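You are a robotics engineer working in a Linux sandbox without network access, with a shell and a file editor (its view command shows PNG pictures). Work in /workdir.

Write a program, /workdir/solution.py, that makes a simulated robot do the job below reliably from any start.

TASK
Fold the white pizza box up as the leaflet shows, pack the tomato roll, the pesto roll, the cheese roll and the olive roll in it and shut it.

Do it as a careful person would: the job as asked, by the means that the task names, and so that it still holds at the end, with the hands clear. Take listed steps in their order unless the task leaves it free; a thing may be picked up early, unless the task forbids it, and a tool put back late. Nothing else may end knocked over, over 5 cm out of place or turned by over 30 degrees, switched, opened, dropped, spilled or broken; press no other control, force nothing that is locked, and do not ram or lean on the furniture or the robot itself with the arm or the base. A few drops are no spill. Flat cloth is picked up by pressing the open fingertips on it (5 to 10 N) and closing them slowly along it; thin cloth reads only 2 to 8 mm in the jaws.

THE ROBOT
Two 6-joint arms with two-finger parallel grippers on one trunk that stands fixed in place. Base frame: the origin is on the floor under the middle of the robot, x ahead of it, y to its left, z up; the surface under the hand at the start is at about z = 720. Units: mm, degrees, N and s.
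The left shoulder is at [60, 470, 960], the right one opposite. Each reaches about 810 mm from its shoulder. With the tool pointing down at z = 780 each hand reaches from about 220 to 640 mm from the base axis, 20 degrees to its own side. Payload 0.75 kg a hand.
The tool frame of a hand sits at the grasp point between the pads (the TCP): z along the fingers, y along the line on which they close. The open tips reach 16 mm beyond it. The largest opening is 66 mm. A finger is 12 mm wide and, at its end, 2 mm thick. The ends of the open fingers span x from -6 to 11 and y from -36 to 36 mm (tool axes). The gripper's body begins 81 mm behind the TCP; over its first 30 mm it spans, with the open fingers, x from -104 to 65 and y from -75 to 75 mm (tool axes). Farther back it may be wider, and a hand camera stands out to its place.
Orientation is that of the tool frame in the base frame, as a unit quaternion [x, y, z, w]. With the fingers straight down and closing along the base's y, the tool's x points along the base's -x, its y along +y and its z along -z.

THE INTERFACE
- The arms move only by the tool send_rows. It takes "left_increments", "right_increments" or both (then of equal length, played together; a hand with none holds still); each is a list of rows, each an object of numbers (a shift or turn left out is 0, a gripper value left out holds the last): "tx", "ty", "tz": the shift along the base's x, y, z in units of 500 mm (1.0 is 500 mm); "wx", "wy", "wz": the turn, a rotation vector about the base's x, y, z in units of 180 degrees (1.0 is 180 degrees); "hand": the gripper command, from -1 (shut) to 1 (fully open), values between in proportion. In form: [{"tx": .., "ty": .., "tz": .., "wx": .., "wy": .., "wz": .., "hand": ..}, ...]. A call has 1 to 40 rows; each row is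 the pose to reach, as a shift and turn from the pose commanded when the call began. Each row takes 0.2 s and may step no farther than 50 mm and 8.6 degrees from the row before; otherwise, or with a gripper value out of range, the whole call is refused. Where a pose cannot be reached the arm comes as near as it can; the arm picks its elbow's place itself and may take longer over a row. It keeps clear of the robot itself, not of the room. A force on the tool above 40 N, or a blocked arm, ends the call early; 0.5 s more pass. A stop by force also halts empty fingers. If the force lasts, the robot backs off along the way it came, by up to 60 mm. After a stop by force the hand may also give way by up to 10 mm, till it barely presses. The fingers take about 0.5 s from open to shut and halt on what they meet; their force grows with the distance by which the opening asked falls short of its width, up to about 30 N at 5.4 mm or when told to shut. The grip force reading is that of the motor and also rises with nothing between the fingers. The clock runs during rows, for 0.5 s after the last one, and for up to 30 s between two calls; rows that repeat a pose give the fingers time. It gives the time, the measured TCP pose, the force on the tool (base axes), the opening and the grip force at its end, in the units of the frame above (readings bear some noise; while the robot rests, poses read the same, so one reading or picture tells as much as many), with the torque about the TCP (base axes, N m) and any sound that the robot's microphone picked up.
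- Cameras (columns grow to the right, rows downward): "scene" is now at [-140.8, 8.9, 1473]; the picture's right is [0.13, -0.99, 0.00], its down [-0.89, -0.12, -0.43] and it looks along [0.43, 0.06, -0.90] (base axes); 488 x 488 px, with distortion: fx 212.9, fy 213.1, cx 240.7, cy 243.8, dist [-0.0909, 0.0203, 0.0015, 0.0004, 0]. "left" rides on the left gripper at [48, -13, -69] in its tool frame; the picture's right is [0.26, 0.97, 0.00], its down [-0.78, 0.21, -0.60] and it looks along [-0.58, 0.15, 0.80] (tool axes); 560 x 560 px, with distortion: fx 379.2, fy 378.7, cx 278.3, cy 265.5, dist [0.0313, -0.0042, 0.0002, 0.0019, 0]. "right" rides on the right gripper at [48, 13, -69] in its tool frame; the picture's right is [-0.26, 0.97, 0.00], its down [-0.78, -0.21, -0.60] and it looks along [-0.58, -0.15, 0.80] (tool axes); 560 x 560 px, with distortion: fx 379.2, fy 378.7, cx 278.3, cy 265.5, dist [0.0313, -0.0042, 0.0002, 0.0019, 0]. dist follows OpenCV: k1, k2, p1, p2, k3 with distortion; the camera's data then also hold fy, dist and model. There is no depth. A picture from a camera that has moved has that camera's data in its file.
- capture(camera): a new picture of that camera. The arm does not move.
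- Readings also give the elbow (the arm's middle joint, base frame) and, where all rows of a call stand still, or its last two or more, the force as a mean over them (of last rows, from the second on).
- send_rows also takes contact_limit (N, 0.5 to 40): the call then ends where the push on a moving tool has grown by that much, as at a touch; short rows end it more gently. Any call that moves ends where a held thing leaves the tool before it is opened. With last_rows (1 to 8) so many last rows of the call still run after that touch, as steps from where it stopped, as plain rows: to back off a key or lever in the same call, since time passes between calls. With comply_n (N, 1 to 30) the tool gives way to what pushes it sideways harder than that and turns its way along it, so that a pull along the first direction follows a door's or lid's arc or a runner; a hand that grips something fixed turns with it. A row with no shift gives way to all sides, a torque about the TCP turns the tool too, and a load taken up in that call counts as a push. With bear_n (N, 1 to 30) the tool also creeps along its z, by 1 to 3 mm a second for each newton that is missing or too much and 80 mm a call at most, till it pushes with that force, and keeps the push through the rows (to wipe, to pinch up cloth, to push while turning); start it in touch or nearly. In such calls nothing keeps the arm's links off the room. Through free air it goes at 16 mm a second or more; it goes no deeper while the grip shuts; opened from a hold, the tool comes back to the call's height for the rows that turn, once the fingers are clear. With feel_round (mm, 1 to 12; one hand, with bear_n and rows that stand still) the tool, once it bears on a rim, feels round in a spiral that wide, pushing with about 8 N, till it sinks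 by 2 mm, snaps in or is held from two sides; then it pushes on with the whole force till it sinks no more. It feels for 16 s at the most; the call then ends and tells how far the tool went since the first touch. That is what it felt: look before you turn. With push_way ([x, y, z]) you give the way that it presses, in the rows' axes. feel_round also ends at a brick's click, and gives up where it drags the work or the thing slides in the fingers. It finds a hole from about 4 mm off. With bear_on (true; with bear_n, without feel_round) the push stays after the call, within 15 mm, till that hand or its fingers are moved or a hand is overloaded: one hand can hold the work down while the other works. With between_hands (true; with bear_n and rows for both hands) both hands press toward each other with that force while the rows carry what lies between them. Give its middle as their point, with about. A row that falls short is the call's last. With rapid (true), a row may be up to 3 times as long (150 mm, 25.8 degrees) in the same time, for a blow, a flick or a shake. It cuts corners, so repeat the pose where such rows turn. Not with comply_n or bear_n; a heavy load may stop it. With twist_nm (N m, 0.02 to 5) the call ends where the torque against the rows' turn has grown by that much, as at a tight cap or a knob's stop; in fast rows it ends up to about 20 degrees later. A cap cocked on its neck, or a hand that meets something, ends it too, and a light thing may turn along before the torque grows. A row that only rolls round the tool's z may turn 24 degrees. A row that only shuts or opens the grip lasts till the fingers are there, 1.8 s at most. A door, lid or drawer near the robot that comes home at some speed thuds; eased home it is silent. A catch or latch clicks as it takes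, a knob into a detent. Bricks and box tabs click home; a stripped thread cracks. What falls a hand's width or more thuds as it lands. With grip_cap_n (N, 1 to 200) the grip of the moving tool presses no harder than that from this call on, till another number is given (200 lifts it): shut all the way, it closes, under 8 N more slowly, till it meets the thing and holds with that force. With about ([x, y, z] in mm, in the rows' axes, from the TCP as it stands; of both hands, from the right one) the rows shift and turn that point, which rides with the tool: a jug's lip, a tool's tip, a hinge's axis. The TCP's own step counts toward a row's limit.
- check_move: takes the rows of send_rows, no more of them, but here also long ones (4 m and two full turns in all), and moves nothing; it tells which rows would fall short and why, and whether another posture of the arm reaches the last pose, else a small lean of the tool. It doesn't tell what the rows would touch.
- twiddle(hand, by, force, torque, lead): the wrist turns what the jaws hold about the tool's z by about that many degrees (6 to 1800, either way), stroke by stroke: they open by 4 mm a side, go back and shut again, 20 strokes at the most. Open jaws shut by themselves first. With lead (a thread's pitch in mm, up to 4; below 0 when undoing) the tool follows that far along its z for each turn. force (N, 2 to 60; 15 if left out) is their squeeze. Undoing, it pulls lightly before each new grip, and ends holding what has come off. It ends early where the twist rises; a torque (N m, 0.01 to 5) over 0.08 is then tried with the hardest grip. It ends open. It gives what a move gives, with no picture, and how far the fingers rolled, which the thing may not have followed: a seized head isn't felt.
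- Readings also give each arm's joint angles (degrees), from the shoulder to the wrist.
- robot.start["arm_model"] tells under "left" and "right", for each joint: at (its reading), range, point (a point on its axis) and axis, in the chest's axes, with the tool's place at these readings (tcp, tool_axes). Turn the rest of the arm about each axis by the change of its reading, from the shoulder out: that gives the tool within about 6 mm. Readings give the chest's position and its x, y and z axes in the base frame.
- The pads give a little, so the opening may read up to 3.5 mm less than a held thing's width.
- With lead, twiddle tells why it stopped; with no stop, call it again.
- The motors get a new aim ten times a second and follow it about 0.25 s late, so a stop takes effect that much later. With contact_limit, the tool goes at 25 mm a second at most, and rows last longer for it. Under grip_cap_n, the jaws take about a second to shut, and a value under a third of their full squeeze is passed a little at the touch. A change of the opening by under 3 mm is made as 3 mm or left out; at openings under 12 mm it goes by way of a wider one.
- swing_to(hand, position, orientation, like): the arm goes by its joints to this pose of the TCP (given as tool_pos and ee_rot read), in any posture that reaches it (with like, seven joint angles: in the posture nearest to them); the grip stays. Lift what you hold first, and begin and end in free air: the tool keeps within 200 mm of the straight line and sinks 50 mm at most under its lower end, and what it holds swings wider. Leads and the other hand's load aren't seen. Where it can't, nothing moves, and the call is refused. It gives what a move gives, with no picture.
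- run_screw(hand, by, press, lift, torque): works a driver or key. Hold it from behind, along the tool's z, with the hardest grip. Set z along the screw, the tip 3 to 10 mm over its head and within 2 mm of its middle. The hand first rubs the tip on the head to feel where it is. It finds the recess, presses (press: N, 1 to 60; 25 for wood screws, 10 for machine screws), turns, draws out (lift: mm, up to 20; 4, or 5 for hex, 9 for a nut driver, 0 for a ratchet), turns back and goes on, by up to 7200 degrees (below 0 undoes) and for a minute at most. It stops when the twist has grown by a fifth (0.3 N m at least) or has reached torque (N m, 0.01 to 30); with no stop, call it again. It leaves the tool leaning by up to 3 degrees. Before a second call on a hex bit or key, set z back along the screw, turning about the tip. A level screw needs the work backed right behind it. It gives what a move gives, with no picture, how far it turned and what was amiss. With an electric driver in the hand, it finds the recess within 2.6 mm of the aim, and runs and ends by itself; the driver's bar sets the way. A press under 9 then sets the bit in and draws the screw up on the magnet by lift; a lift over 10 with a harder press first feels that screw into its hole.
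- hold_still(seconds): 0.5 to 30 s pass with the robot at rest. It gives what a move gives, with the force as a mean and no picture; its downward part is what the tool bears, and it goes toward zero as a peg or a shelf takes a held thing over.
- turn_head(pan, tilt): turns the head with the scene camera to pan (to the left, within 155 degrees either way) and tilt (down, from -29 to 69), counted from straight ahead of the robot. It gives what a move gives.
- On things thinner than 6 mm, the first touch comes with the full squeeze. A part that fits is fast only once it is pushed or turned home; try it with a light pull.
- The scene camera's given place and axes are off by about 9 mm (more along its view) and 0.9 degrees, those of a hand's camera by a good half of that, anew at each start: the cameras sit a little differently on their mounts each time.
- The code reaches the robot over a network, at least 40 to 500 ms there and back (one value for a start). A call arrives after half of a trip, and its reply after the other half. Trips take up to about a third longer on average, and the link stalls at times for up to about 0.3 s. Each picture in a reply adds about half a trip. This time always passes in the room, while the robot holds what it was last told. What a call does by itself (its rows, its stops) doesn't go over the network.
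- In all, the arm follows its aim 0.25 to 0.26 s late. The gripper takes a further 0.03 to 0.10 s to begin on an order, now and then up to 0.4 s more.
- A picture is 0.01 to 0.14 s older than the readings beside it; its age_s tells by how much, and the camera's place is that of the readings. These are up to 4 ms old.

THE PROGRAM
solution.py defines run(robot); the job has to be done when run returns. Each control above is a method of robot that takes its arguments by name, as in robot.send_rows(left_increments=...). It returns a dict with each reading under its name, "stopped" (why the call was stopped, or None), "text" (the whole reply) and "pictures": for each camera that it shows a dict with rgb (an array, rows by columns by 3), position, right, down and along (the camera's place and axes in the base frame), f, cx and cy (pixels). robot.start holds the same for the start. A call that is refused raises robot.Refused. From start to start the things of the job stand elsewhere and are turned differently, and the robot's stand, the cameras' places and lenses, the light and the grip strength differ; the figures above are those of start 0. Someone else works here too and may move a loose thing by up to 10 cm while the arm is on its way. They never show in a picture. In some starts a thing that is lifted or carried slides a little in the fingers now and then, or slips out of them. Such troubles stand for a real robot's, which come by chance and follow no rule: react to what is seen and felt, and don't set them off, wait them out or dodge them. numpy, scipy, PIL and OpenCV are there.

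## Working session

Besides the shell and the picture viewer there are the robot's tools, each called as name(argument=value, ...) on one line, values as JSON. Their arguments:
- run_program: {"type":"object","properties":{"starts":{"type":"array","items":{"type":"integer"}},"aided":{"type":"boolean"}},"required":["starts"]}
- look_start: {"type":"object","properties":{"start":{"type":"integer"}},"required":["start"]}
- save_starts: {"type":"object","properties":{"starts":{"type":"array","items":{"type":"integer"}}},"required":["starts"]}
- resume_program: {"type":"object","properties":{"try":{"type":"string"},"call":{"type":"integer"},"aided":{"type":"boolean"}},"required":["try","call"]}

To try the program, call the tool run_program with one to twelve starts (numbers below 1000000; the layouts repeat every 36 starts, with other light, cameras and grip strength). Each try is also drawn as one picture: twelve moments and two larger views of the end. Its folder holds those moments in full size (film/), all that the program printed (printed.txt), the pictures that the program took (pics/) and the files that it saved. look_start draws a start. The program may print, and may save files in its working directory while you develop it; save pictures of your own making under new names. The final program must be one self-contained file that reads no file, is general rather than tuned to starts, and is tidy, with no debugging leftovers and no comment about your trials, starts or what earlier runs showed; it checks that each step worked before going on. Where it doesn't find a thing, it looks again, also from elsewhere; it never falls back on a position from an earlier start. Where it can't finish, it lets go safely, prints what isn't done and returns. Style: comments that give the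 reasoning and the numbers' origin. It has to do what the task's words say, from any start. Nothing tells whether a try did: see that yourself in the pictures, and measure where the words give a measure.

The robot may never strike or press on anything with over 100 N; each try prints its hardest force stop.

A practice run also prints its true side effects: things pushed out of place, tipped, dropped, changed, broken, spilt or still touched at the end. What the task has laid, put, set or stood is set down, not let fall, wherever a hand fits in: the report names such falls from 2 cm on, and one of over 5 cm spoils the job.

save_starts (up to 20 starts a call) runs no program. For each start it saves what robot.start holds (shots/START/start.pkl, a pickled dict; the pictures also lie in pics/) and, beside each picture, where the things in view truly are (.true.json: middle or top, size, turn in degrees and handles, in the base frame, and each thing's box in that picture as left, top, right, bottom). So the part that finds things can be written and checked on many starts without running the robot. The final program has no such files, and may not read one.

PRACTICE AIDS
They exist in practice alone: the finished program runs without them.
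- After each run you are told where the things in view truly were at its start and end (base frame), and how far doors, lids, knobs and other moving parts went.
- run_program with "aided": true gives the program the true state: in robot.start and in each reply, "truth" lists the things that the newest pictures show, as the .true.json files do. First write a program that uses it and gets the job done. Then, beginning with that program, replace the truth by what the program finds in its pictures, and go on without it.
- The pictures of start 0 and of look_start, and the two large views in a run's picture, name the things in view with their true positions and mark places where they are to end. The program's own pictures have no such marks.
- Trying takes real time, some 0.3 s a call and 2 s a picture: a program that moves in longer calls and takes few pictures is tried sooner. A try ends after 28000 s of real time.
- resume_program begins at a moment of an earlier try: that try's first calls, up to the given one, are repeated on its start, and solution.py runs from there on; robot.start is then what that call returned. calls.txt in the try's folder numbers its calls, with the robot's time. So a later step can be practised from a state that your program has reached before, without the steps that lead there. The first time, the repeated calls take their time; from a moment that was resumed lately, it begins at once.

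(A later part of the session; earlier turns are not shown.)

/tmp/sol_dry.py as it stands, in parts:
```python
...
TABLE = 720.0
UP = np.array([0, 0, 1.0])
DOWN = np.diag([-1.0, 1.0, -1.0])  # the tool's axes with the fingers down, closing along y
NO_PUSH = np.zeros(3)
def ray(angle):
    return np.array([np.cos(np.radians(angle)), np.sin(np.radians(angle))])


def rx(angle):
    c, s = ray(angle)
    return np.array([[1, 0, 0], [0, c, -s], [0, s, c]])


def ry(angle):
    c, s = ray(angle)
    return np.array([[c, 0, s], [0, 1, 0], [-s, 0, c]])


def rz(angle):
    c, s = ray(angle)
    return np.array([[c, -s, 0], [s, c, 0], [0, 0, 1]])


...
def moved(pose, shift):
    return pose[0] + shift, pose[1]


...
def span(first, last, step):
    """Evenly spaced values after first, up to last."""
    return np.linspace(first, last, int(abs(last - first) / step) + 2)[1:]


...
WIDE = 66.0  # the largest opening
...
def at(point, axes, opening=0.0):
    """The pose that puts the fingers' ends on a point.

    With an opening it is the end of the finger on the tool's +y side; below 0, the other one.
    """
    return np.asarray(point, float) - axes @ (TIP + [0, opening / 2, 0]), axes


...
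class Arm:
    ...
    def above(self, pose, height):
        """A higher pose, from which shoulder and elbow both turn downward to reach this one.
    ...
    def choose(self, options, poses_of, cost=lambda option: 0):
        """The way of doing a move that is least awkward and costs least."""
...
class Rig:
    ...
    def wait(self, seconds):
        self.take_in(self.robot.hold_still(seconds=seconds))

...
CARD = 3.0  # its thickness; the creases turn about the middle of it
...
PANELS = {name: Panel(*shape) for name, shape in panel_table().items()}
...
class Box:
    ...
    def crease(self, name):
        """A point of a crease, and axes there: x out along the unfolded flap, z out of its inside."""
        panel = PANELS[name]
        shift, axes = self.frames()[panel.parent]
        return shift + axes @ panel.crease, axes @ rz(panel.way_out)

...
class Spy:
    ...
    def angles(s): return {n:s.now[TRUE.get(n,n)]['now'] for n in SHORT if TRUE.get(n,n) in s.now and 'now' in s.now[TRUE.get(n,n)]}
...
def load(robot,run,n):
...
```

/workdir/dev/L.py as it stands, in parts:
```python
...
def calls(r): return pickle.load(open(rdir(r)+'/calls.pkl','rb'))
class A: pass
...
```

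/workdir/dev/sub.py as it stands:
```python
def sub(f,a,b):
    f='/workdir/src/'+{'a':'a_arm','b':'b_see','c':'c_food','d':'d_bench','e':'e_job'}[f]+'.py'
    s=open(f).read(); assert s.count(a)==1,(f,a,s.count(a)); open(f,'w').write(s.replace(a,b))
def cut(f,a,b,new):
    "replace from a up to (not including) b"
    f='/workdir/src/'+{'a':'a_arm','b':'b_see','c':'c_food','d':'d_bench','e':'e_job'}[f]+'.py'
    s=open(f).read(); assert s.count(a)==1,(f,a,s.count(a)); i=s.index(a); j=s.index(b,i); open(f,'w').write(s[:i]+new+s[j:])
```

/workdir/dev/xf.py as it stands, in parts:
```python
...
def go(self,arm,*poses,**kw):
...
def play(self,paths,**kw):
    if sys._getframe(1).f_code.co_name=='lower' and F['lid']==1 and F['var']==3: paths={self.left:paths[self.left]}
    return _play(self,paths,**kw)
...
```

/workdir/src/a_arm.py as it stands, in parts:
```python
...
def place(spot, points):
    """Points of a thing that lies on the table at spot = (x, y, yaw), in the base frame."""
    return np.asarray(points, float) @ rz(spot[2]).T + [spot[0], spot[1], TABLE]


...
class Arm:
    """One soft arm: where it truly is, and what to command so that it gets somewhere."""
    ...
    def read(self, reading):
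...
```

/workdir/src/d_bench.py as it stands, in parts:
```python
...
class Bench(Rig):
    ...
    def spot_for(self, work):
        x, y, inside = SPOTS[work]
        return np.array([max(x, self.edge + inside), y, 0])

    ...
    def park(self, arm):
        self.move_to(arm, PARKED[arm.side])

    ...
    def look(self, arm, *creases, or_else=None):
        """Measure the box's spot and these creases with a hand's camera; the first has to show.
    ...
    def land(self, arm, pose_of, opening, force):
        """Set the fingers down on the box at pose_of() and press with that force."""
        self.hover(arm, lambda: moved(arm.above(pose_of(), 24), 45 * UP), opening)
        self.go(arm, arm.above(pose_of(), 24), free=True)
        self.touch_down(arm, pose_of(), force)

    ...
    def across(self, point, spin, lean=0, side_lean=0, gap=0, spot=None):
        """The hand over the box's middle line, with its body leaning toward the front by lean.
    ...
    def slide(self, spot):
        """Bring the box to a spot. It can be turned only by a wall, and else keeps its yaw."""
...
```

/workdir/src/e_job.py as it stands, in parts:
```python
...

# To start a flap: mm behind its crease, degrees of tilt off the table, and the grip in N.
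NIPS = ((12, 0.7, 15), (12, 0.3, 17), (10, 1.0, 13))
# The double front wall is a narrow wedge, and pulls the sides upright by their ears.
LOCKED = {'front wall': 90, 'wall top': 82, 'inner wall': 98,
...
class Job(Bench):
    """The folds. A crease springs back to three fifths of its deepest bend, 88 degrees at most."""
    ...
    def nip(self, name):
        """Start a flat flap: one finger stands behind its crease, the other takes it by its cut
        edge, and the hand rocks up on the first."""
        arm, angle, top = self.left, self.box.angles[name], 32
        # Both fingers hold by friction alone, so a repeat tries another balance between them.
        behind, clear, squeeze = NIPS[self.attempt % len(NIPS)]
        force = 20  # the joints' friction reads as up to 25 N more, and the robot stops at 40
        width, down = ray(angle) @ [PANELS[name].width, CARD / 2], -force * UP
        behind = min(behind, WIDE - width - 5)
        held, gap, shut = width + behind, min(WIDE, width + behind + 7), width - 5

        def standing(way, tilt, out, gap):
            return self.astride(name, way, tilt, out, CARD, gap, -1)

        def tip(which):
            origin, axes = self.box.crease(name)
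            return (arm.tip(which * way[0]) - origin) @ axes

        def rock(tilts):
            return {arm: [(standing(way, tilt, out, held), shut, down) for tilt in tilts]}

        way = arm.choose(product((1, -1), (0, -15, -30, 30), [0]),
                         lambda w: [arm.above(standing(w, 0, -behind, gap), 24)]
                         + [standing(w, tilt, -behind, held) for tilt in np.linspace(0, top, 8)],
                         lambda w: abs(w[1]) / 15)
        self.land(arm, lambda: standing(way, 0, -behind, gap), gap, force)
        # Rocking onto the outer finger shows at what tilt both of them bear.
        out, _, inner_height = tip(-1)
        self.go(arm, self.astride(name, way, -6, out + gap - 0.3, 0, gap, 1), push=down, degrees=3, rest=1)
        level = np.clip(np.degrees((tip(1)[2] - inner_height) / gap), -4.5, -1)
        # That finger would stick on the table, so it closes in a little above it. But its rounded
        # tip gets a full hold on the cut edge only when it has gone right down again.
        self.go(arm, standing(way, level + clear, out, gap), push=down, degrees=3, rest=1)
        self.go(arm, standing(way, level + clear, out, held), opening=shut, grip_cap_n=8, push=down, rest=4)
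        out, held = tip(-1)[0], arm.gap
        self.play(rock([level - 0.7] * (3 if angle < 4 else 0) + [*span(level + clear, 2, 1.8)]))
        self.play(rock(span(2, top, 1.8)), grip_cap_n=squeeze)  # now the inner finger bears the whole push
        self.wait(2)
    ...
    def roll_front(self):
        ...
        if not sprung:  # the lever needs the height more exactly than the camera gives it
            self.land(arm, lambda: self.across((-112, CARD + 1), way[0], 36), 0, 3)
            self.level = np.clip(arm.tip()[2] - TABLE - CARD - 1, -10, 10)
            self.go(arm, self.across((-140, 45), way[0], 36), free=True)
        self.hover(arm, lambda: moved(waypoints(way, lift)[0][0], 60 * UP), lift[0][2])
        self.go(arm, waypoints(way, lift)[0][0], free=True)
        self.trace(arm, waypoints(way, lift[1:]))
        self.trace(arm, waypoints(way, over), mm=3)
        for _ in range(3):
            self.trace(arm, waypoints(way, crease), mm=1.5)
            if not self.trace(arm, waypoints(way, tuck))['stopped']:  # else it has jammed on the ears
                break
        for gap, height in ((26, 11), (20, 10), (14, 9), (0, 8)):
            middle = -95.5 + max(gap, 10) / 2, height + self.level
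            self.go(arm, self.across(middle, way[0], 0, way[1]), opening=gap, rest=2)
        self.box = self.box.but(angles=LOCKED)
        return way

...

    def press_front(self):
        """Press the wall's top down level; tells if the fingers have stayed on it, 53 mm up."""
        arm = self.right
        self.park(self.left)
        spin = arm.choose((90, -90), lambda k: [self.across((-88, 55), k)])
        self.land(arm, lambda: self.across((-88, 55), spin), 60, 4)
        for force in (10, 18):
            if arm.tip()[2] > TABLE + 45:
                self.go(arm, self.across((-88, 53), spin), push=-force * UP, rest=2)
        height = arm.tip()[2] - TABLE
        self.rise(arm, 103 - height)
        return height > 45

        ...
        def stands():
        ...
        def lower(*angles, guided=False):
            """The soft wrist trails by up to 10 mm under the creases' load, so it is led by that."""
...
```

```bash
cd /workdir && cat dev/xq.py; cat > dev/xn.py <<'E'
import builtins
def print(*a,**k):
    with open('log.txt','a') as f: builtins.print(*a,**k,file=f)
    if a and isinstance(a[0],str) and ('FAILED' in a[0] or a[0]=='END'): builtins.print(*a,**k)
def xnip(self,name,behind=12,clear=0.7,squeeze=15,step=1.8,flip=1,lean=0,dip=0.7,along=None,twist=0,first=8,dipcap=None,force=20):
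    arm, angle = self.left, 0
    width, down = ray(angle) @ [PANELS[name].width, CARD / 2], -force * UP
    behind = min(behind, WIDE - width - 5)
    held, gap, shut = width + behind, min(WIDE, width + behind + 7), width - 5
    def astride(way, tilt, out, height, gap, tip):
        (origin, axes), (sense, al, ln) = self.box.crease(name), way
        return at(origin + axes @ [out, al, height - CARD / 2+6*abs(ray(ln)[1])], axes @ ry(-tilt) @ rz(twist) @ rx(ln) @ rz(-90 * sense) @ DOWN, tip * sense * gap)
    def standing(way, tilt, out, gap): return astride(way, tilt, out, CARD, gap, -1)
    def tip(which):
        origin, axes = self.box.crease(name)
        return (arm.tip(which * way[0]) - origin) @ axes
    def rock(tilts): return {arm: [(standing(way, tilt, out, held), shut, down) for tilt in tilts]}
    P=lambda w: [arm.above(standing(w, 0, -behind, gap), 24)] + [standing(w, tilt, -behind, held) for tilt in np.linspace(0, 32, 8)]
    way = arm.choose(product((1, -1), (0, -15, -30, 30) if along is None else [along], [lean]), P, lambda w: abs(w[1]) / 15)
    if flip<0: way = arm.choose(product([-way[0]], (0, -15, -30, 30), [lean]), P, lambda w: abs(w[1]) / 15)
    self.land(arm, lambda: standing(way, 0, -behind, gap), gap, force)
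    out, _, inner_height = tip(-1)
    self.go(arm, astride(way, -6, out + gap - 0.3, 0, gap, 1) if not twist else standing(way,-6,out,gap), push=down, degrees=3, rest=1)
    level = np.clip(np.degrees((tip(1)[2] - inner_height) / gap), -4.5, -1)
    self.go(arm, standing(way, level + clear, out, gap), push=down, degrees=3, rest=1)
    self.go(arm, standing(way, level + clear, out, held), opening=shut, grip_cap_n=first, push=down, rest=4)
    out, held = tip(-1)[0], arm.gap; A=lambda: round(self.robot.angles().get(name,-9),1); o=[]
    if dipcap: self.play(rock([level - dip] * 3)); self.play(rock([level - dip] * 4),grip_cap_n=dipcap); self.play(rock(span(level + clear, level+12, step))); o+=[0,A()]
    else:
        self.play(rock([level - dip] * 3 + [*span(level + clear, 2, step)])); o.append(A())
        self.play(rock(span(2, level+12, step)), grip_cap_n=squeeze); o.append(A())
    o.append(round(self.robot.last['left_grasp_force']))
    if o[1]>4: self.wait(1); o.append(A())
    print(f'\nNIP {name[0]} {self.tag} lv{level:.1f} g{held:.0f} w{way[0]},{way[1]}',*o)
    self.play({arm: [(standing(way, 3, out, WIDE), WIDE, part * down) for part in (0.5, 0.2, 0)]+[(moved(standing(way, 3, out, WIDE),z*UP),WIDE,NO_PUSH) for z in (10,30,50,70)]},free=True)
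VAR=[{},dict(step=4),dict(squeeze=10),dict(squeeze=22),dict(flip=-1),dict(lean=4),dict(lean=-4),dict(behind=6),dict(dip=2.5),dict(first=4),dict(dipcap=15),dict(twist=10),dict(first=3,dip=2),{}]
def raise_sides(self):
    self.look(self.left)
    for side in ('far','near'):
        name=side+' side'
        for v in VAR:
            self.tag=','.join(f'{k}{x}' for k,x in v.items()) or 'base'
            try:
                self.slide(self.spot_for('start '+name)); xnip(self,name,**v)
            except (Astray,GiveUp) as e: print('\nNIP',name[0],self.tag,'X')
Job.raise_sides=raise_sides
E
X=xn dev/mk raise_sides; cat dev/dryall | head -20
```

```text
import builtins
def print(*a,**k):
    with open('log.txt','a') as f: builtins.print(*a,**k,file=f)
    if a and isinstance(a[0],str) and ('FAILED' in a[0] or a[0]=='END'): builtins.print(*a,**k)
#!/bin/bash
cd /workdir; cat src/*.py dev/rig.py > /tmp/sol_dry.py
seq 0 35 | SOL=/tmp/sol_dry.py xargs -P${P:-1} -I{} sh -c 'python3 dev/dry2.py {} 2>&1 | grep -E "FAILED|WARN|Error" | sed "s/^/{}: /"' > /tmp/dry.out 2>&1; echo done >> /tmp/dry.out
```

run_program(starts=[254,245,2019,251,233], aided=true)

```text
start 254: the program ran to its end; ended at 811 s after 505 calls; force stops 5, the hardest at 48 N; side effects: roll board was pushed out of place; picture: runs/123_start254/film.png
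truly, at the start (base frame, mm): white pizza box middle [366.0, 168.0, 721.0], turned -3.0 degrees; tomato roll middle [321.0, -292.0, 742.0], turned -149.0 degrees; white pizza box inside top [366.0, 170.0, 723.0], turned -3.0 degrees; pesto roll middle [398.0, -246.0, 742.0], turned -69.0 degrees; cheese roll middle [272.0, -209.0, 742.0], turned 11.0 degrees; olive roll middle [349.0, -163.0, 742.0], turned 91.0 degrees; white pizza box right side middle [491.0, 161.0, 721.0], turned to 0.0 degrees (shut 90.0, open 0.0); white pizza box front wall middle [360.0, 48.0, 721.0], turned to -0.0 degrees (shut 90.0, open 0.0); serving board middle [335.0, -227.0, 726.0], turned -149.0 degrees; white pizza box wall top middle [358.0, 19.0, 721.0], turned to -0.0 degrees (shut 90.0, open 0.0); white pizza box right front ear middle [484.0, 41.0, 721.0], turned to -0.0 degrees (shut 90.0, open 0.0); white pizza box back wall middle [373.0, 287.0, 721.0], turned to -0.0 degrees (shut 90.0, open 0.0); white pizza box inner wall middle [356.0, -9.0, 721.0], turned to -0.0 degrees (shut 90.0, open 0.0); white pizza box left side middle [242.0, 175.0, 721.0], turned to 0.0 degrees (shut 90.0, open 0.0); white pizza box right back ear middle [497.0, 280.0, 721.0], turned to 0.0 degrees (shut 90.0, open 0.0); white pizza box left front ear middle [235.0, 55.0, 721.0], turned to -0.0 degrees (shut 90.0, open 0.0)
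truly, at the end (base frame, mm): white pizza box middle [461.0, 223.0, 722.0], turned 3.0 degrees; tomato roll middle [362.0, -359.0, 742.0], turned -149.0 degrees; white pizza box inside top [461.0, 225.0, 723.0], turned 3.0 degrees; pesto roll middle [440.0, -313.0, 742.0], turned -69.0 degrees; cheese roll middle [313.0, -277.0, 742.0], turned 11.0 degrees; olive roll middle [390.0, -231.0, 742.0], turned 91.0 degrees; white pizza box left lid wing middle [335.0, 455.0, 722.0], turned to 0.0 degrees (shut 90.0, open 0.0); white pizza box lid middle [449.0, 457.0, 722.0], turned to -0.0 degrees (shut 90.0, open 0.0); white pizza box left back ear middle [331.0, 336.0, 722.0], turned to 0.1 degrees (shut 90.0, open 0.0); white pizza box lid flap middle [444.0, 567.0, 721.0], turned to 0.0 degrees (shut 90.0, open 0.0); white pizza box back wall middle [455.0, 343.0, 722.0], turned to 0.0 degrees (shut 90.0, open 0.0); serving board middle [376.0, -295.0, 726.0], turned -149.0 degrees; white pizza box right lid wing middle [564.0, 467.0, 722.0], turned to 0.0 degrees (shut 90.0, open 0.0); white pizza box left side middle [337.0, 217.0, 722.0], turned to 0.2 degrees (shut 90.0, open 0.0); white pizza box right back ear middle [580.0, 349.0, 722.0], turned to 0.0 degrees (shut 90.0, open 0.0); teal gym shorts middle [659.0, -324.0, 754.0], its own corners (two of the hem, then the upper outer ends) [[613.0, -314.0, 721.0], [622.0, -443.0, 721.0], [726.0, -443.0, 725.0], [752.0, -294.0, 722.0]], the middle of its top edge [679.0, -400.0, 721.0], 18% lying open
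truly, parts that move: white pizza box right side turns from 90 (shut) to 0 (open) degrees: 0 at the start, 0 to 14.6 on the way, 0 at the end; white pizza box front wall turns from 90 (shut) to 0 (open) degrees: -0 at the start, -0 to 0.1 on the way, 0.1 at the end; white pizza box wall top turns from 90 (shut) to 0 (open) degrees: -0 at the start, -0 to -0 on the way, -0 at the end; white pizza box right front ear turns from 90 (shut) to 0 (open) degrees: -0 at the start, -0 to 0.1 on the way, 0 at the end; white pizza box back wall turns from 90 (shut) to 0 (open) degrees: -0 at the start, -0 to 0.1 on the way, 0 at the end; white pizza box inner wall turns from 90 (shut) to 0 (open) degrees: -0 at the start, -0 to -0 on the way, -0 at the end; white pizza box left side turns from 90 (shut) to 0 (open) degrees: 0 at the start, 0 to 13.3 on the way, 0.2 at the end; white pizza box right back ear turns from 90 (shut) to 0 (open) degrees: 0 at the start, 0 to 0.1 on the way, 0 at the end
END [461.0, 223.0] y3

start 245: the program ran to its end; ended at 738 s after 507 calls; force stops 3, the hardest at 48 N; side effects: roll board was pushed out of place; picture: runs/123_start245/film.png
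truly, at the start (base frame, mm): white pizza box middle [485.0, 336.0, 721.0], turned -21.0 degrees; tomato roll middle [574.0, -86.0, 742.0], turned -32.0 degrees; white pizza box inside top [486.0, 337.0, 723.0], turned -21.0 degrees; pesto roll middle [498.0, -38.0, 742.0], turned 48.0 degrees; cheese roll middle [524.0, -167.0, 742.0], turned 128.0 degrees; olive roll middle [447.0, -120.0, 742.0], turned -152.0 degrees; serving board middle [511.0, -103.0, 726.0], turned -32.0 degrees; white pizza box left front ear middle [326.0, 269.0, 721.0], turned to -0.0 degrees (shut 90.0, open 0.0); white pizza box front wall middle [442.0, 224.0, 721.0], turned to -0.0 degrees (shut 90.0, open 0.0); white pizza box wall top middle [431.0, 197.0, 721.0], turned to -0.0 degrees (shut 90.0, open 0.0); white pizza box inner wall middle [421.0, 171.0, 721.0], turned to -0.0 degrees (shut 90.0, open 0.0); white pizza box left side middle [369.0, 381.0, 721.0], turned to 0.0 degrees (shut 90.0, open 0.0); white pizza box right front ear middle [558.0, 179.0, 721.0], turned to -0.0 degrees (shut 90.0, open 0.0); white pizza box left back ear middle [412.0, 492.0, 721.0], turned to 0.0 degrees (shut 90.0, open 0.0); white pizza box right side middle [601.0, 290.0, 721.0], turned to 0.0 degrees (shut 90.0, open 0.0); white pizza box back wall middle [528.0, 447.0, 721.0], turned to -0.0 degrees (shut 90.0, open 0.0)
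truly, at the end (base frame, mm): white pizza box middle [457.0, 228.0, 722.0], turned -28.0 degrees; tomato roll middle [462.0, -278.0, 742.0], turned -31.0 degrees; white pizza box inside top [458.0, 230.0, 723.0], turned -28.0 degrees; pesto roll middle [385.0, -231.0, 742.0], turned 49.0 degrees; cheese roll middle [412.0, -360.0, 742.0], turned 129.0 degrees; olive roll middle [335.0, -313.0, 742.0], turned -151.0 degrees; white pizza box left back ear middle [403.0, 392.0, 722.0], turned to 0.1 degrees (shut 90.0, open 0.0); white pizza box left lid wing middle [467.0, 492.0, 722.0], turned to 0.0 degrees (shut 90.0, open 0.0); serving board middle [398.0, -295.0, 726.0], turned -31.0 degrees; white pizza box left side middle [347.0, 286.0, 722.0], turned to 0.2 degrees (shut 90.0, open 0.0); white pizza box back wall middle [513.0, 334.0, 722.0], turned to 0.0 degrees (shut 90.0, open 0.0); white pizza box lid middle [566.0, 436.0, 722.0], turned to -0.0 degrees (shut 90.0, open 0.0); white pizza box lid flap middle [618.0, 533.0, 722.0], turned to 0.0 degrees (shut 90.0, open 0.0); white pizza box left front ear middle [291.0, 180.0, 722.0], turned to 0.1 degrees (shut 90.0, open 0.0)
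truly, parts that move: white pizza box left front ear turns from 90 (shut) to 0 (open) degrees: -0 at the start, -0.1 to 0.2 on the way, 0.1 at the end; white pizza box front wall turns from 90 (shut) to 0 (open) degrees: -0 at the start, -0 to 0.2 on the way, 0.1 at the end; white pizza box wall top turns from 90 (shut) to 0 (open) degrees: -0 at the start, -0 to -0 on the way, -0 at the end; white pizza box inner wall turns from 90 (shut) to 0 (open) degrees: -0 at the start, -0 to -0 on the way, -0 at the end; white pizza box left side turns from 90 (shut) to 0 (open) degrees: 0 at the start, 0 to 14.3 on the way, 0.2 at the end; white pizza box right front ear turns from 90 (shut) to 0 (open) degrees: -0 at the start, -0 to 0.1 on the way, 0.1 at the end; white pizza box left back ear turns from 90 (shut) to 0 (open) degrees: 0 at the start, 0 to 0.1 on the way, 0.1 at the end; white pizza box right side turns from 90 (shut) to 0 (open) degrees: 0 at the start, 0 to 14.6 on the way, 0.1 at the end
END [457.0, 228.0] y-28

start 2019: the program ran to its end; ended at 704 s after 500 calls; force stops 4, the hardest at 50 N; side effects: none; picture: runs/123_start2019/film.png
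truly, at the start (base frame, mm): white pizza box middle [356.0, 199.0, 721.0], turned -27.0 degrees; tomato roll middle [274.0, -241.0, 742.0], turned 101.0 degrees; white pizza box inside top [357.0, 200.0, 723.0], turned -27.0 degrees; pesto roll middle [291.0, -329.0, 742.0], turned -179.0 degrees; cheese roll middle [368.0, -223.0, 742.0], turned -99.0 degrees; olive roll middle [386.0, -311.0, 742.0], turned -19.0 degrees; white pizza box right front ear middle [412.0, 35.0, 721.0], turned to -0.0 degrees (shut 90.0, open 0.0); white pizza box inner wall middle [275.0, 42.0, 721.0], turned to -0.0 degrees (shut 90.0, open 0.0); white pizza box wall top middle [288.0, 67.0, 721.0], turned to -0.0 degrees (shut 90.0, open 0.0); white pizza box front wall middle [301.0, 92.0, 721.0], turned to -0.0 degrees (shut 90.0, open 0.0); white pizza box right side middle [467.0, 142.0, 721.0], turned to 0.0 degrees (shut 90.0, open 0.0); serving board middle [330.0, -276.0, 726.0], turned 101.0 degrees; white pizza box left side middle [245.0, 256.0, 721.0], turned to 0.0 degrees (shut 90.0, open 0.0); white pizza box right back ear middle [521.0, 248.0, 721.0], turned to 0.0 degrees (shut 90.0, open 0.0); white pizza box back wall middle [411.0, 305.0, 721.0], turned to -0.0 degrees (shut 90.0, open 0.0); teal gym shorts middle [659.0, -324.0, 754.0], its own corners (two of the hem, then the upper outer ends) [[613.0, -314.0, 721.0], [622.0, -443.0, 721.0], [726.0, -443.0, 725.0], [752.0, -294.0, 722.0]], the middle of its top edge [679.0, -400.0, 721.0], 18% lying open
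truly, at the end (base frame, mm): white pizza box middle [463.0, 230.0, 722.0], turned -30.0 degrees; tomato roll middle [274.0, -241.0, 742.0], turned 101.0 degrees; white pizza box inside top [464.0, 231.0, 723.0], turned -30.0 degrees; pesto roll middle [291.0, -329.0, 742.0], turned -179.0 degrees; cheese roll middle [368.0, -223.0, 742.0], turned -99.0 degrees; olive roll middle [386.0, -311.0, 742.0], turned -19.0 degrees; white pizza box left back ear middle [413.0, 395.0, 722.0], turned to 0.1 degrees (shut 90.0, open 0.0); white pizza box left lid wing middle [481.0, 493.0, 722.0], turned to 0.0 degrees (shut 90.0, open 0.0); white pizza box left side middle [354.0, 292.0, 722.0], turned to 0.1 degrees (shut 90.0, open 0.0); serving board middle [330.0, -276.0, 726.0], turned 101.0 degrees; white pizza box back wall middle [522.0, 334.0, 722.0], turned to 0.0 degrees (shut 90.0, open 0.0); white pizza box lid middle [578.0, 434.0, 722.0], turned to -0.0 degrees (shut 90.0, open 0.0); white pizza box left front ear middle [295.0, 187.0, 722.0], turned to 0.1 degrees (shut 90.0, open 0.0); white pizza box lid flap middle [633.0, 529.0, 722.0], turned to 0.0 degrees (shut 90.0, open 0.0); teal gym shorts middle [659.0, -324.0, 754.0], its own corners (two of the hem, then the upper outer ends) [[613.0, -314.0, 721.0], [622.0, -443.0, 721.0], [726.0, -443.0, 725.0], [752.0, -294.0, 722.0]], the middle of its top edge [679.0, -400.0, 721.0], 18% lying open
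truly, parts that move: white pizza box right front ear turns from 90 (shut) to 0 (open) degrees: -0 at the start, -0 to 0.1 on the way, 0.1 at the end; white pizza box inner wall turns from 90 (shut) to 0 (open) degrees: -0 at the start, -0 to -0 on the way, -0 at the end; white pizza box wall top turns from 90 (shut) to 0 (open) degrees: -0 at the start, -0 to -0 on the way, -0 at the end; white pizza box front wall turns from 90 (shut) to 0 (open) degrees: -0 at the start, -0 to 0.3 on the way, 0.1 at the end; white pizza box right side turns from 90 (shut) to 0 (open) degrees: 0 at the start, 0 to 14 on the way, 0.1 at the end; white pizza box left side turns from 90 (shut) to 0 (open) degrees: 0 at the start, 0 to 13.8 on the way, 0.1 at the end; white pizza box right back ear turns from 90 (shut) to 0 (open) degrees: 0 at the start, 0 to 0.3 on the way, 0.2 at the end; white pizza box back wall turns from 90 (shut) to 0 (open) degrees: -0 at the start, -0 to 0.1 on the way, 0 at the end
END [463.0, 230.0] y-30

start 251: the program ran to its end; ended at 825 s after 510 calls; force stops 4, the hardest at 46 N; side effects: none; picture: runs/123_start251/film.png
truly, at the start (base frame, mm): white pizza box middle [417.0, 110.0, 721.0], turned 4.0 degrees; tomato roll middle [301.0, -289.0, 742.0], turned 177.0 degrees; white pizza box inside top [417.0, 111.0, 723.0], turned 4.0 degrees; pesto roll middle [390.0, -294.0, 742.0], turned -103.0 degrees; cheese roll middle [306.0, -193.0, 742.0], turned -23.0 degrees; olive roll middle [396.0, -198.0, 742.0], turned 57.0 degrees; serving board middle [348.0, -243.0, 726.0], turned 177.0 degrees; white pizza box left side middle [293.0, 100.0, 721.0], turned to 0.0 degrees (shut 90.0, open 0.0); white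 pizza box left front ear middle [302.0, -19.0, 721.0], turned to -0.0 degrees (shut 90.0, open 0.0); white pizza box front wall middle [426.0, -10.0, 721.0], turned to -0.0 degrees (shut 90.0, open 0.0); white pizza box left back ear middle [284.0, 219.0, 721.0], turned to 0.0 degrees (shut 90.0, open 0.0); white pizza box back wall middle [409.0, 229.0, 721.0], turned to -0.0 degrees (shut 90.0, open 0.0); white pizza box wall top middle [428.0, -39.0, 721.0], turned to -0.0 degrees (shut 90.0, open 0.0); teal gym shorts middle [659.0, -324.0, 754.0], its own corners (two of the hem, then the upper outer ends) [[613.0, -314.0, 721.0], [622.0, -443.0, 721.0], [726.0, -442.0, 725.0], [752.0, -294.0, 722.0]], the middle of its top edge [679.0, -400.0, 721.0], 18% lying open; white pizza box inner wall middle [430.0, -67.0, 721.0], turned to -0.0 degrees (shut 90.0, open 0.0); white pizza box right side middle [542.0, 119.0, 721.0], turned to 0.0 degrees (shut 90.0, open 0.0)
truly, at the end (base frame, mm): white pizza box middle [462.0, 234.0, 722.0], turned 5.0 degrees; tomato roll middle [339.0, -307.0, 742.0], turned 177.0 degrees; white pizza box inside top [462.0, 235.0, 723.0], turned 5.0 degrees; pesto roll middle [429.0, -312.0, 742.0], turned -103.0 degrees; cheese roll middle [344.0, -211.0, 742.0], turned -23.0 degrees; olive roll middle [434.0, -216.0, 742.0], turned 57.0 degrees; white pizza box left lid wing middle [327.0, 460.0, 722.0], turned to 0.0 degrees (shut 90.0, open 0.0); white pizza box lid middle [441.0, 467.0, 722.0], turned to -0.0 degrees (shut 90.0, open 0.0); white pizza box lid flap middle [432.0, 577.0, 722.0], turned to 0.0 degrees (shut 90.0, open 0.0); white pizza box left back ear middle [328.0, 341.0, 722.0], turned to 0.1 degrees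 (shut 90.0, open 0.0); white pizza box back wall middle [452.0, 353.0, 722.0], turned to 0.0 degrees (shut 90.0, open 0.0); white pizza box right lid wing middle [555.0, 481.0, 722.0], turned to 0.0 degrees (shut 90.0, open 0.0); serving board middle [386.0, -261.0, 726.0], turned 177.0 degrees; white pizza box right back ear middle [576.0, 364.0, 723.0], turned to 0.0 degrees (shut 90.0, open 0.0); white pizza box left side middle [338.0, 222.0, 722.0], turned to 0.1 degrees (shut 90.0, open 0.0); teal gym shorts middle [659.0, -324.0, 754.0], its own corners (two of the hem, then the upper outer ends) [[613.0, -314.0, 721.0], [622.0, -443.0, 721.0], [726.0, -442.0, 725.0], [752.0, -294.0, 722.0]], the middle of its top edge [679.0, -400.0, 721.0], 18% lying open
truly, parts that move: white pizza box left side turns from 90 (shut) to 0 (open) degrees: 0 at the start, 0 to 14.2 on the way, 0.1 at the end; white pizza box left front ear turns from 90 (shut) to 0 (open) degrees: -0 at the start, -0 to 0.1 on the way, 0.1 at the end; white pizza box front wall turns from 90 (shut) to 0 (open) degrees: -0 at the start, -0 to 0.2 on the way, 0.1 at the end; white pizza box left back ear turns from 90 (shut) to 0 (open) degrees: 0 at the start, 0 to 0.2 on the way, 0.1 at the end; white pizza box back wall turns from 90 (shut) to 0 (open) degrees: -0 at the start, -0 to 0.1 on the way, 0 at the end; white pizza box wall top turns from 90 (shut) to 0 (open) degrees: -0 at the start, -0 to -0 on the way, -0 at the end; white pizza box inner wall turns from 90 (shut) to 0 (open) degrees: -0 at the start, -0 to -0 on the way, -0 at the end; white pizza box right side turns from 90 (shut) to 0 (open) degrees: 0 at the start, 0 to 16.5 on the way, 3.2 at the end
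END [462.0, 234.0] y5

start 233: the program ran to its end; ended at 826 s after 491 calls; force stops 2, the hardest at 49 N; side effects: roll board was pushed out of place; picture: runs/123_start233/film.png
truly, at the start (base frame, mm): white pizza box middle [451.0, 351.0, 721.0], turned 2.0 degrees; tomato roll middle [529.0, -122.0, 742.0], turned -45.0 degrees; white pizza box inside top [451.0, 352.0, 723.0], turned 2.0 degrees; pesto roll middle [465.0, -58.0, 742.0], turned 35.0 degrees; cheese roll middle [461.0, -190.0, 742.0], turned 115.0 degrees; olive roll middle [397.0, -127.0, 742.0], turned -165.0 degrees; white pizza box front wall middle [456.0, 231.0, 721.0], turned to -0.0 degrees (shut 90.0, open 0.0); white pizza box wall top middle [457.0, 202.0, 721.0], turned to -0.0 degrees (shut 90.0, open 0.0); white pizza box inner wall middle [459.0, 174.0, 721.0], turned to -0.0 degrees (shut 90.0, open 0.0); white pizza box left front ear middle [332.0, 225.0, 721.0], turned to -0.0 degrees (shut 90.0, open 0.0); white pizza box left side middle [326.0, 345.0, 721.0], turned to 0.0 degrees (shut 90.0, open 0.0); white pizza box right front ear middle [580.0, 236.0, 721.0], turned to -0.0 degrees (shut 90.0, open 0.0); white pizza box right side middle [576.0, 356.0, 721.0], turned to 0.0 degrees (shut 90.0, open 0.0); serving board middle [463.0, -124.0, 726.0], turned -45.0 degrees; white pizza box back wall middle [446.0, 470.0, 721.0], turned to -0.0 degrees (shut 90.0, open 0.0); white pizza box left back ear middle [321.0, 464.0, 721.0], turned to 0.0 degrees (shut 90.0, open 0.0)
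truly, at the end (base frame, mm): white pizza box middle [453.0, 231.0, 722.0], turned -2.0 degrees; tomato roll middle [466.0, -296.0, 742.0], turned -44.0 degrees; white pizza box inside top [454.0, 233.0, 723.0], turned -2.0 degrees; pesto roll middle [400.0, -234.0, 742.0], turned 36.0 degrees; cheese roll middle [399.0, -365.0, 742.0], turned 116.0 degrees; olive roll middle [334.0, -303.0, 742.0], turned -164.0 degrees; white pizza box left lid wing middle [347.0, 472.0, 722.0], turned to 0.0 degrees (shut 90.0, open 0.0); white pizza box lid middle [461.0, 465.0, 722.0], turned to -0.0 degrees (shut 90.0, open 0.0); white pizza box left back ear middle [333.0, 354.0, 722.0], turned to 0.2 degrees (shut 90.0, open 0.0); white pizza box lid flap middle [465.0, 575.0, 722.0], turned to 0.0 degrees (shut 90.0, open 0.0); white pizza box back wall middle [457.0, 351.0, 722.0], turned to 0.0 degrees (shut 90.0, open 0.0); serving board middle [400.0, -300.0, 726.0], turned -44.0 degrees; white pizza box right lid wing middle [576.0, 465.0, 722.0], turned to 0.0 degrees (shut 90.0, open 0.0); white pizza box left side middle [329.0, 235.0, 722.0], turned to 0.0 degrees (shut 90.0, open 0.0); white pizza box right back ear middle [582.0, 346.0, 723.0], turned to 0.0 degrees (shut 90.0, open 0.0)
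truly, parts that move: white pizza box front wall turns from 90 (shut) to 0 (open) degrees: -0 at the start, -0 to 0.3 on the way, 0 at the end; white pizza box wall top turns from 90 (shut) to 0 (open) degrees: -0 at the start, -0 to -0 on the way, -0 at the end; white pizza box inner wall turns from 90 (shut) to 0 (open) degrees: -0 at the start, -0 to -0 on the way, -0 at the end; white pizza box left front ear turns from 90 (shut) to 0 (open) degrees: -0 at the start, -0 to 0.2 on the way, 0.2 at the end; white pizza box left side turns from 90 (shut) to 0 (open) degrees: 0 at the start, 0 to 14 on the way, 0 at the end; white pizza box right front ear turns from 90 (shut) to 0 (open) degrees: -0 at the start, -0 to 0.1 on the way, 0.1 at the end; white pizza box right side turns from 90 (shut) to 0 (open) degrees: 0 at the start, 0 to 15.5 on the way, 2.3 at the end; white pizza box back wall turns from 90 (shut) to 0 (open) degrees: -0 at the start, -0 to 0.1 on the way, 0 at the end
END [453.0, 231.0] y-2
```

```bash
cd /workdir && cat > dev/nipt.py <<'E'
import glob,sys,collections
T=collections.defaultdict(list); H=[]
for f in sorted(glob.glob(f'/workdir/runs/{sys.argv[1]}_*/log.txt')):
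    L=[l.split() for l in open(f) if l.startswith('NIP')]
    for s in 'fn':
        M=[l for l in L if l[1]==s]; H.append(f.split('start')[1].split('/')[0]+s)
        for i,l in enumerate(M): T[i,l[2]].append('X' if l[3]=='X' else f'{float(l[7]):.0f}'+('+' if len(l)>9 and float(l[9])>4 else '')+'/'+l[8])
print(' '*20,*[h.ljust(7) for h in H])
for k,v in T.items(): print(k[1][:20].ljust(20),*[x.ljust(7) for x in v])
E
python3 dev/nipt.py 123; grep -h "NIP . base" runs/123*/log.txt | head -20
```

```text
                     2019f   2019n   233f    233n    245f    245n    251f    251n    254f    254n   
base                 12+/13  13+/15  14+/13  14+/13  0/0     14+/15  14+/14  13+/14  13+/14  0/0    
step4                0/0     12+/16  15+/12  14+/12  12+/12  14+/16  15+/13  12+/14  14+/16  0/0    
squeeze10            14+/8   14+/9   15+/9   13+/8   14+/9   14+/8   15+/8   13+/9   13+/8   13+/8  
squeeze22            0/0     12+/16  14+/23  13+/13  14+/18  14+/18  14+/21  0/0     14+/18  0/0    
flip-1               14+/16  13+/15  X       14+/12  15+/15  14+/16  X       14+/14  X       0/1    
lean4                13+/14  14+/15  14+/13  13+/13  12+/15  14+/16  14+/13  13+/14  15+/15  13+/16 
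lean-4               14+/15  13+/16  14+/12  14+/12  14+/16  13+/12  14+/15  13+/13  13+/16  13+/12 
behind6              12+/14  13+/16  12+/12  13+/12  14+/16  0/0     14+/14  13+/15  0/0     0/0    
dip2.5               0/0     -0/0    12+/11  0/0     12+/16  13+/12  13+/13  -0/0    12+/14  12+/15 
first4               X       1/0     13+/12  14+/13  X       14+/14  15+/14  0/1     13+/15  0/1    
dipcap15             13+/12  14+/12  15+/14  14+/14  0/0     14+/14  15+/15  13+/14  12+/16  12+/8  
twist10              13+/16  13+/16  15+/13  13+/13  14+/16  14+/16  16+/14  13+/14  12+/16  0/0    
first3,dip2          X       12+/9   12/12   13+/13  13+/16  12+/15  15+/14  1/0     11+/8   13+/15 
base                 13+/13  13+/15  16+/14  14+/13  0/0     14+/15  16+/13  14+/14  14+/16  0/0    
NIP f base lv-2.4 g62 w1,-30 5.3 12.1 13 12.2
NIP f base lv-2.6 g63 w1,-30 5.5 12.7 13 12.7
NIP n base lv-2.4 g58 w-1,0 5.4 13.4 15 13.5
NIP n base lv-2.6 g57 w-1,0 5.7 12.6 15 12.7
NIP f base lv-2.4 g62 w1,-30 5.3 14.5 13 14.5
NIP f base lv-2.3 g60 w1,-30 7.1 15.5 14 15.5
NIP n base lv-2.4 g58 w-1,0 5.3 13.9 13 14.0
NIP n base lv-2.2 g57 w-1,0 5.2 13.5 13 13.5
NIP f base lv-2.5 g60 w1,-30 5.1 0.0 0
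NIP f base lv-2.2 g61 w1,-30 5.2 0.0 0
NIP n base lv-2.5 g60 w-1,0 5.4 14.1 15 14.1
NIP n base lv-2.6 g58 w-1,0 5.3 14.0 15 14.0
NIP f base lv-2.2 g62 w1,-30 4.9 13.8 14 13.8
NIP f base lv-2.5 g62 w1,-30 7.5 16.4 13 16.5
NIP n base lv-2.8 g58 w-1,0 5.5 13.2 14 13.5
NIP n base lv-2.8 g59 w-1,0 5.5 13.7 14 13.8
NIP f base lv-2.4 g62 w1,-30 5.1 13.4 14 13.5
NIP f base lv-2.3 g61 w1,-30 5.2 13.7 16 13.7
NIP n base lv-2.5 g60 w-1,0 5.3 0.0 0
NIP n base lv-2.3 g60 w-1,0 5.4 0.0 0
```

```bash
cd /workdir && cat > /tmp/a2.py <<'E'
exec(open('/workdir/dev/L.py').read())
for r in sorted(sum((glob.glob(f'/workdir/runs/{x}_*') for x in sys.argv[1:]),[])):
    C=pickle.load(open(r+'/calls.pkl','rb')); CK={int(f.split('_')[-1][:-4]):f for f in glob.glob(r+'/ck_*.pkl')}; o=''; last=None; WT=None
    for n,k,f,stack,rp,T in C:
        if 'press_front' in stack and k=='send_rows' and ('touch_down' in stack or stack[-4:-3]==['press_front'] or 'rise' in stack):
            c=pickle.load(open(CK[max(k for k in CK if k<=n)],'rb')); spot=c['box'][0]
            arm=Arm.__new__(Arm); arm.side='right'; arm.errors=c['right']['errors']; arm.read(rp); p=((arm.tip()-place(spot,[0,0,0]))@rz(spot[2]))
            WT=T.get('wall top',[WT])[0]
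            o+=(f' WT{WT}|' if 'rise' in stack else f' {p[1]:.0f},{p[2]:.0f}')
    print(r[-4:],o[:140])
E
python3 /tmp/a2.py 121 122; sed -n '/^class Arm/,/    def strain/p' src/a_arm.py
```

```text
t233 
t235 
t236 
t238 
t239 
t241 
t243 
t244 
t245 
t247 
t250 
t251 
t252 
t253 
t254 
t255 
t256 
t257 
t258 
t259 
t260 
t261 
t262 
t263 
class Arm:
    """One soft arm: where it truly is, and what to command so that it gets somewhere."""

    def __init__(self, side, reading):
        self.side, self.other = side, None
        self.errors = np.zeros(12)  # joint offsets; shift and turn of the camera on its mount
        self.friction = np.ones(6)  # this arm's friction, as a share of the usual
        self.doubt = np.eye(12) * 0.25 ** 2  # covariance of the commanded pose and the friction
        self.opening, self.push = WIDE, NO_PUSH
        self.read(reading)
        self.halt()
        centre, axes = camera_of(reading['pictures'][side])
        position, tool = forward(side, self.q)
        self.mount = tool.T @ (centre - position), tool.T @ axes  # of its camera

    def read(self, reading):
        side = self.side
        q = np.delete(reading[side + '_joint angles'], 2)
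        # The position is read more finely than the angles, so it polishes the first three.
        j = np.radians(1000) * jacobian(side, q)[:3, :3]
        miss = reading[side + '_tool_pos'] - forward(side, q)[0]
        q[:3] += np.linalg.solve(j.T @ j + np.eye(3), j.T @ miss)
        self.q, self.gap = q, reading[side + '_opening']

    def joints(self):
        return self.q + self.errors[:6]

    def pose(self):
        return forward(self.side, self.joints())

    def heading(self, point):
        return bearing(point - SHOULDER[self.side])

    def tip(self, sense=0):
        """The end of the finger on the tool's +y (1) or -y (-1) side, or the point between."""
        position, axes = self.pose()
        return position + axes @ (TIP + [0, sense * self.gap / 2, 0])

    def at_work(self):
        return self.tip()[2] < TABLE + 65  # the box's walls are 53 mm high

    def above(self, pose, height):
        """A higher pose, from which shoulder and elbow both turn downward to reach this one.

        Friction then holds both back the same way, and the fingers land where they should.
        """
        q = inverse(self.side, pose)
        if q is None:
            return pose
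        _, _, axes, points = links(self.side, q)
        way = np.cross(axes[1], 2 * points[3] - points[1] - points[2])
        return moved(pose, way * height / way[2])

    def halt(self):
        """After a stop the robot counts its rows from where the arm is."""
        self.commanded = forward(self.side, self.q - SAG * gravity(self.side, self.q))
        self.aim, self.goal, self.lead = self.q.copy(), self.pose(), np.zeros(6)
        self.doubt[:6] = self.doubt[:, :6] = 0
        self.doubt[:6, :6] = HALT_DOUBT

    def command(self, pose, push):
        """The pose to ask for, so that the tool comes to this one and presses with push."""
        q = inverse(self.side, pose, self.aim + self.errors[:6])
        if q is None:
            raise GiveUp(f'the {self.side} hand cannot reach {pose[0].round()}')
        q = q - self.errors[:6]
        load = gravity(self.side, q)
        # Friction holds each joint back against the way that it last went.
        self.lead = np.clip(self.lead + (q - self.aim) / 0.06, -1, 1)
        self.aim = q
        if push[2] < -5:
            self.lead[1] = 1
        rub = self.lead * self.friction * (FRICTION + LOAD_FRICTION * abs(load))
        press = GIVE * (jacobian(self.side, q)[:3].T @ push)
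        return forward(self.side, q - SAG * load + rub + press)

    def learn(self, before):
        """A Kalman step on the commanded pose and the friction, after a move through free air."""
        load, asked = gravity(self.side, self.q), inverse(self.side, self.commanded, self.q)
        sliding = (abs(self.lead) > 0.99) & ((self.q - before) * self.lead > 0.7)
        if asked is None or abs(self.q[4]) < 12 or not sliding.any():
            return
        j = jacobian(self.side, self.q)
        j = np.vstack([np.radians(1000) * j[:3], self.commanded[1].T @ j[3:]])
        rub = self.lead * (FRICTION + LOAD_FRICTION * abs(load))
        h = np.c_[np.linalg.inv(j), -np.diag(rub)][sliding]
        miss = (self.q - asked - SAG * load + rub * self.friction)[sliding]
        noise = np.array([0.2, 0.2, 0.2, 0.5, 0.35, 0.5])[sliding]
        spread = h @ self.doubt @ h.T + np.diag(noise ** 2)
        if miss @ np.linalg.solve(spread, miss) > 40:
            # It has met something, or was stopped unannounced between calls; the next move tells.
            self.doubt[:6, :6] += HALT_DOUBT
            return
        gain = self.doubt @ h.T @ np.linalg.inv(spread)
        step = gain @ miss
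        self.doubt += np.diag(np.repeat([0.15, 0.02, 0.005, 0.005], 3) ** 2) - gain @ h @ self.doubt
        self.commanded = self.commanded[0] + step[:3], self.commanded[1] @ turn(step[3:6])
        self.friction = self.friction + step[6:]

    def apart(self, q):
        """The distance that the arm would keep from the other one, as the robot reckons it."""
        mine, radii = balls(self.side, q - self.errors[:6])
        theirs, their_radii = balls(self.other.side, self.other.q)
        return (np.linalg.norm(mine[:, None] - theirs, axis=2) - radii[:, None] - their_radii).min()

    def off_platform(self, q):
        centres, radii = balls(self.side, q)
        return (np.hypot(*np.maximum(centres[:, ::2] - [PLATFORM_X, PLATFORM_Z], 0).T) - radii - 16).min()

    def strain(self, poses, margin=-25):
```

```bash
cd /workdir && cat > dev/pf.py <<'E'
exec(open('/workdir/dev/L.py').read())
for r in sorted(sum((glob.glob(f'/workdir/runs/{x}_*') for x in sys.argv[1:]),[])):
    C=pickle.load(open(r+'/calls.pkl','rb')); CK={int(f.split('_')[-1][:-4]):f for f in glob.glob(r+'/ck_*.pkl')}; o=''; on=False; WT=None; E=0
    for n,k,f,stack,rp,T in C:
        on=(on or 'seat_front' in stack) and 'nip' not in stack
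        if on and k=='send_rows' and 'seat_front' not in stack and any(x in stack for x in('touch_down','press_front','rise')) and 'travel' not in stack:
            c=pickle.load(open(CK[max(k for k in CK if k<=n)],'rb')); spot=c['box'][0]
            arm=Arm.__new__(Arm); arm.side='right'; arm.errors=c['right']['errors']; arm.read(rp); p=((arm.tip()-place(spot,[0,0,0]))@rz(spot[2]))
            if p[1]<-200: continue
            WT=T.get('wall top',[WT])[0]
            if '' in T: E=spot[1]-T[''][1][1]
            o+=(f' WT{WT}|' if 'rise' in stack else f' {p[1]:.0f},{p[2]:.0f}')
    print(r[-4:],f'e{E:.0f}',o[:140])
E
python3 dev/pf.py 121 122 120
```

```text
2017 e0  WTNone| -88,80 -89,62 -91,54 -91,54 -91,53 -91,53 WTNone|
2018 e0  WTNone| -87,80 -89,60 -89,55 -88,54 -88,54 -89,54 WTNone|
2020 e0  WTNone| -89,78 -89,61 -90,53 -89,53 -89,53 -89,52 WTNone|
2021 e0  WTNone| -86,78 -87,61 -88,54 -87,54 -87,54 -87,53 WTNone|
2023 e0  WTNone| -95,73 -95,60 -95,54 -95,54 -94,53 -94,52 WTNone|
2025 e0  WTNone| -86,80 -87,62 -89,56 -89,56 -87,55 -88,54 WTNone|
2026 e0  WTNone| -85,79 -85,62 -87,54 -86,54 -86,54 -87,53 WTNone|
2027 e0  WTNone| -86,81 -86,64 -88,55 -87,55 -87,54 -87,54 WTNone|
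2029 e0  WTNone| -88,78 -89,61 -89,55 -89,55 -88,55 -89,54 WTNone|
2030 e0  WTNone| -88,78 -90,60 -91,55 -90,55 -89,54 -90,54 WTNone|
2032 e0  WTNone| -87,79 -88,61 -88,55 -87,54 -87,54 -88,53 WTNone|
2060 e0  WTNone| -80,78 -77,64 -79,52 -80,46 -82,44 -89,24 WTNone|
t233 e0 
t235 e0 
t236 e0 
t238 e0 
t239 e0 
t241 e0 
t243 e0 
t244 e0 
t245 e0 
t247 e0 
t250 e0 
t251 e0 
t252 e0 
t253 e0 
t254 e0 
t255 e0 
t256 e0 
t257 e0 
t258 e0 
t259 e0 
t260 e0 
t261 e0 
t262 e0 
t263 e0 
```

```bash
cd /workdir && cat > /tmp/e.py <<'E'
exec(open('/workdir/dev/sub.py').read())
sub('e','''# To start a flap: mm behind its crease, degrees of tilt off the table, and the grip in N.
NIPS = ((12, 0.7, 15), (12, 0.3, 17), (10, 1.0, 13))
''','''# To start a flap: mm behind its crease, degrees of tilt off the table, the grip in N, and degrees
# of lean. A hard grip squeezes a flat edge out under the fingertip; a lean brings a corner lower.
NIPS = ((12, 0.7, 11, 4), (12, 0.3, 16, -4), (10, 1.0, 13, 0), (12, 0.7, 9, -4))
''')
sub('e','behind, clear, squeeze = NIPS','behind, clear, squeeze, lean = NIPS')
sub('e','return self.astride(name, way, tilt, out, CARD, gap, -1)','return self.astride(name, way, tilt, out, CARD + corner, gap, -1)')
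sub('e','''        held, gap, shut = width + behind, min(WIDE, width + behind + 7), width - 5
''','''        held, gap, shut = width + behind, min(WIDE, width + behind + 7), width - 5
        corner = 6 * abs(ray(lean)[1])  # how far it is below the middle of the fingertip
''')
sub('e','(0, -15, -30, 30), [0]),','(0, -15, -30, 30), (lean, -lean)),')
sub('e','lambda w: abs(w[1]) / 15)','lambda w: abs(w[1]) / 15 + abs(w[2] - lean))')
sub('e','''        self.go(arm, self.astride(name, way, -6, out + gap - 0.3, 0, gap, 1), push=down, degrees=3, rest=1)
''','''        on_outer = self.astride(name, way, -6, out + gap - 0.3, corner, gap, 1)
        self.go(arm, on_outer, push=down, degrees=3, rest=1)
''')
cut('e','    def press_front(self):','        height = arm.tip()','''    def press_front(self, v):
        """Press the wall's top down level; tells if the fingers have stayed on it, 53 mm up."""
        arm = self.right
        self.park(self.left)
        spin = arm.choose((90, -90), lambda k: [self.across((v, 55), k)])
        self.land(arm, lambda: self.across((v, 55), spin), 60, 4)
        for force in (10, 18):
            if arm.tip()[2] > TABLE + 45:
                self.go(arm, self.across((v, 53), spin), push=-force * UP, rest=2)
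''')
sub('e','''                for _ in range(3):
                    if not stands() or self.press_front():
''','''                for v in (-90, -96, -84):  # the top is 7 mm wide, and the soft arm may miss it
                    if not stands() or self.press_front(v):
''')
E
python3 /tmp/e.py; grep -h -o "sweep(F[0-9]* max[0-9]*) [^;]*;" runs/122*/log.txt | sed 's/[0-9]*lookl \[[^]]*\]//' | paste - - | cut -c1-150; sed -n '/== raise_sides/,/== turn_in/p' runs/122_start258/log.txt | cut -c1-500
```

```text
sweep(F26 max148)  FS88/88 FFE-14/-13 FBE-13/-13;	sweep(F21 max141)  NS84/84 NFE-9/-0 NBE-1/-1;
sweep(F27 max146)  FS87/88 FFE-13/-11 FBE-12/-12;	sweep(F26 max147)  NS88/88 NFE-15/-13 NBE-13/-13;
sweep(F25 max148)  FS88/88 FFE-15/-13 FBE-13/-13;	sweep(F25 max145)  NS87/87 NFE-9/-9 NBE-9/-9;
sweep(F28 max148)  FS88/88 FFE-13/-13 FBE-13/-13;	sweep(F25 max148)  NS88/88 NFE-13/-13 NBE-15/-13;
sweep(F29 max153)  FS91/91 FFE-23/-23 FBE-22/-24;	sweep(F29 max147)  NS89/88 NFE-12/-12 NBE-14/-12;
sweep(F29 max149)  FS89/89 FFE-15/-15 FBE-16/-15;	sweep(F21 max141)  NS84/84 NFE-1/-0 NBE-1/-1;
sweep(F33 max156)  FS92/93 FFE-24/-30 FBE-29/-30;	sweep(F29 max147)  NS88/88 NFE-13/-12 NBE-14/-13;
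sweep(F26 max148)  FS88/88 FFE-13/-13 FBE-13/-13;	sweep(F20 max141)  NS84/84 NFE-9/-0 NBE-1/-1;
sweep(F28 max149)  FS89/89 FFE-14/-14 FBE-15/-15;	sweep(F30 max146)  NS87/87 NFE5/-10 NBE-10/-10;
sweep(F27 max147)  FS87/88 FFE-11/-11 FBE-12/-12;	sweep(F28 max146)  NS89/87 NFE-10/-11 NBE-16/nan;
sweep(F25 max147)  FS87/88 FFE-15/-12 FBE-12/-12;	sweep(F26 max145)  NS87/87 NFE-9/-9 NBE-10/-9;
sweep(F25 max149)  FS89/89 FFE-18/-15 FBE-15/-15;	sweep(F28 max148)  NS89/88 NFE-13/-13 NBE-14/-13;
== raise_sides ck187 t351 
 carry_by_side(F26) 197lookl [ 6 -3  0]; bend(F21 max150) 215lookl [ 2 -1 -1] NFE87/88 NS87/86; bend(F20 max156) 227lookl [ 3 -1  0] NBE89/88 NS86/86; bend(F23 max156) 247lookl [ 3 -3 -1] FFE87/88 FS93/92; bend(F21 max155) 259lookl [ 3  0 -1] FBE89/88 FS92/92;
== turn_in_ears ck261 t532 
```

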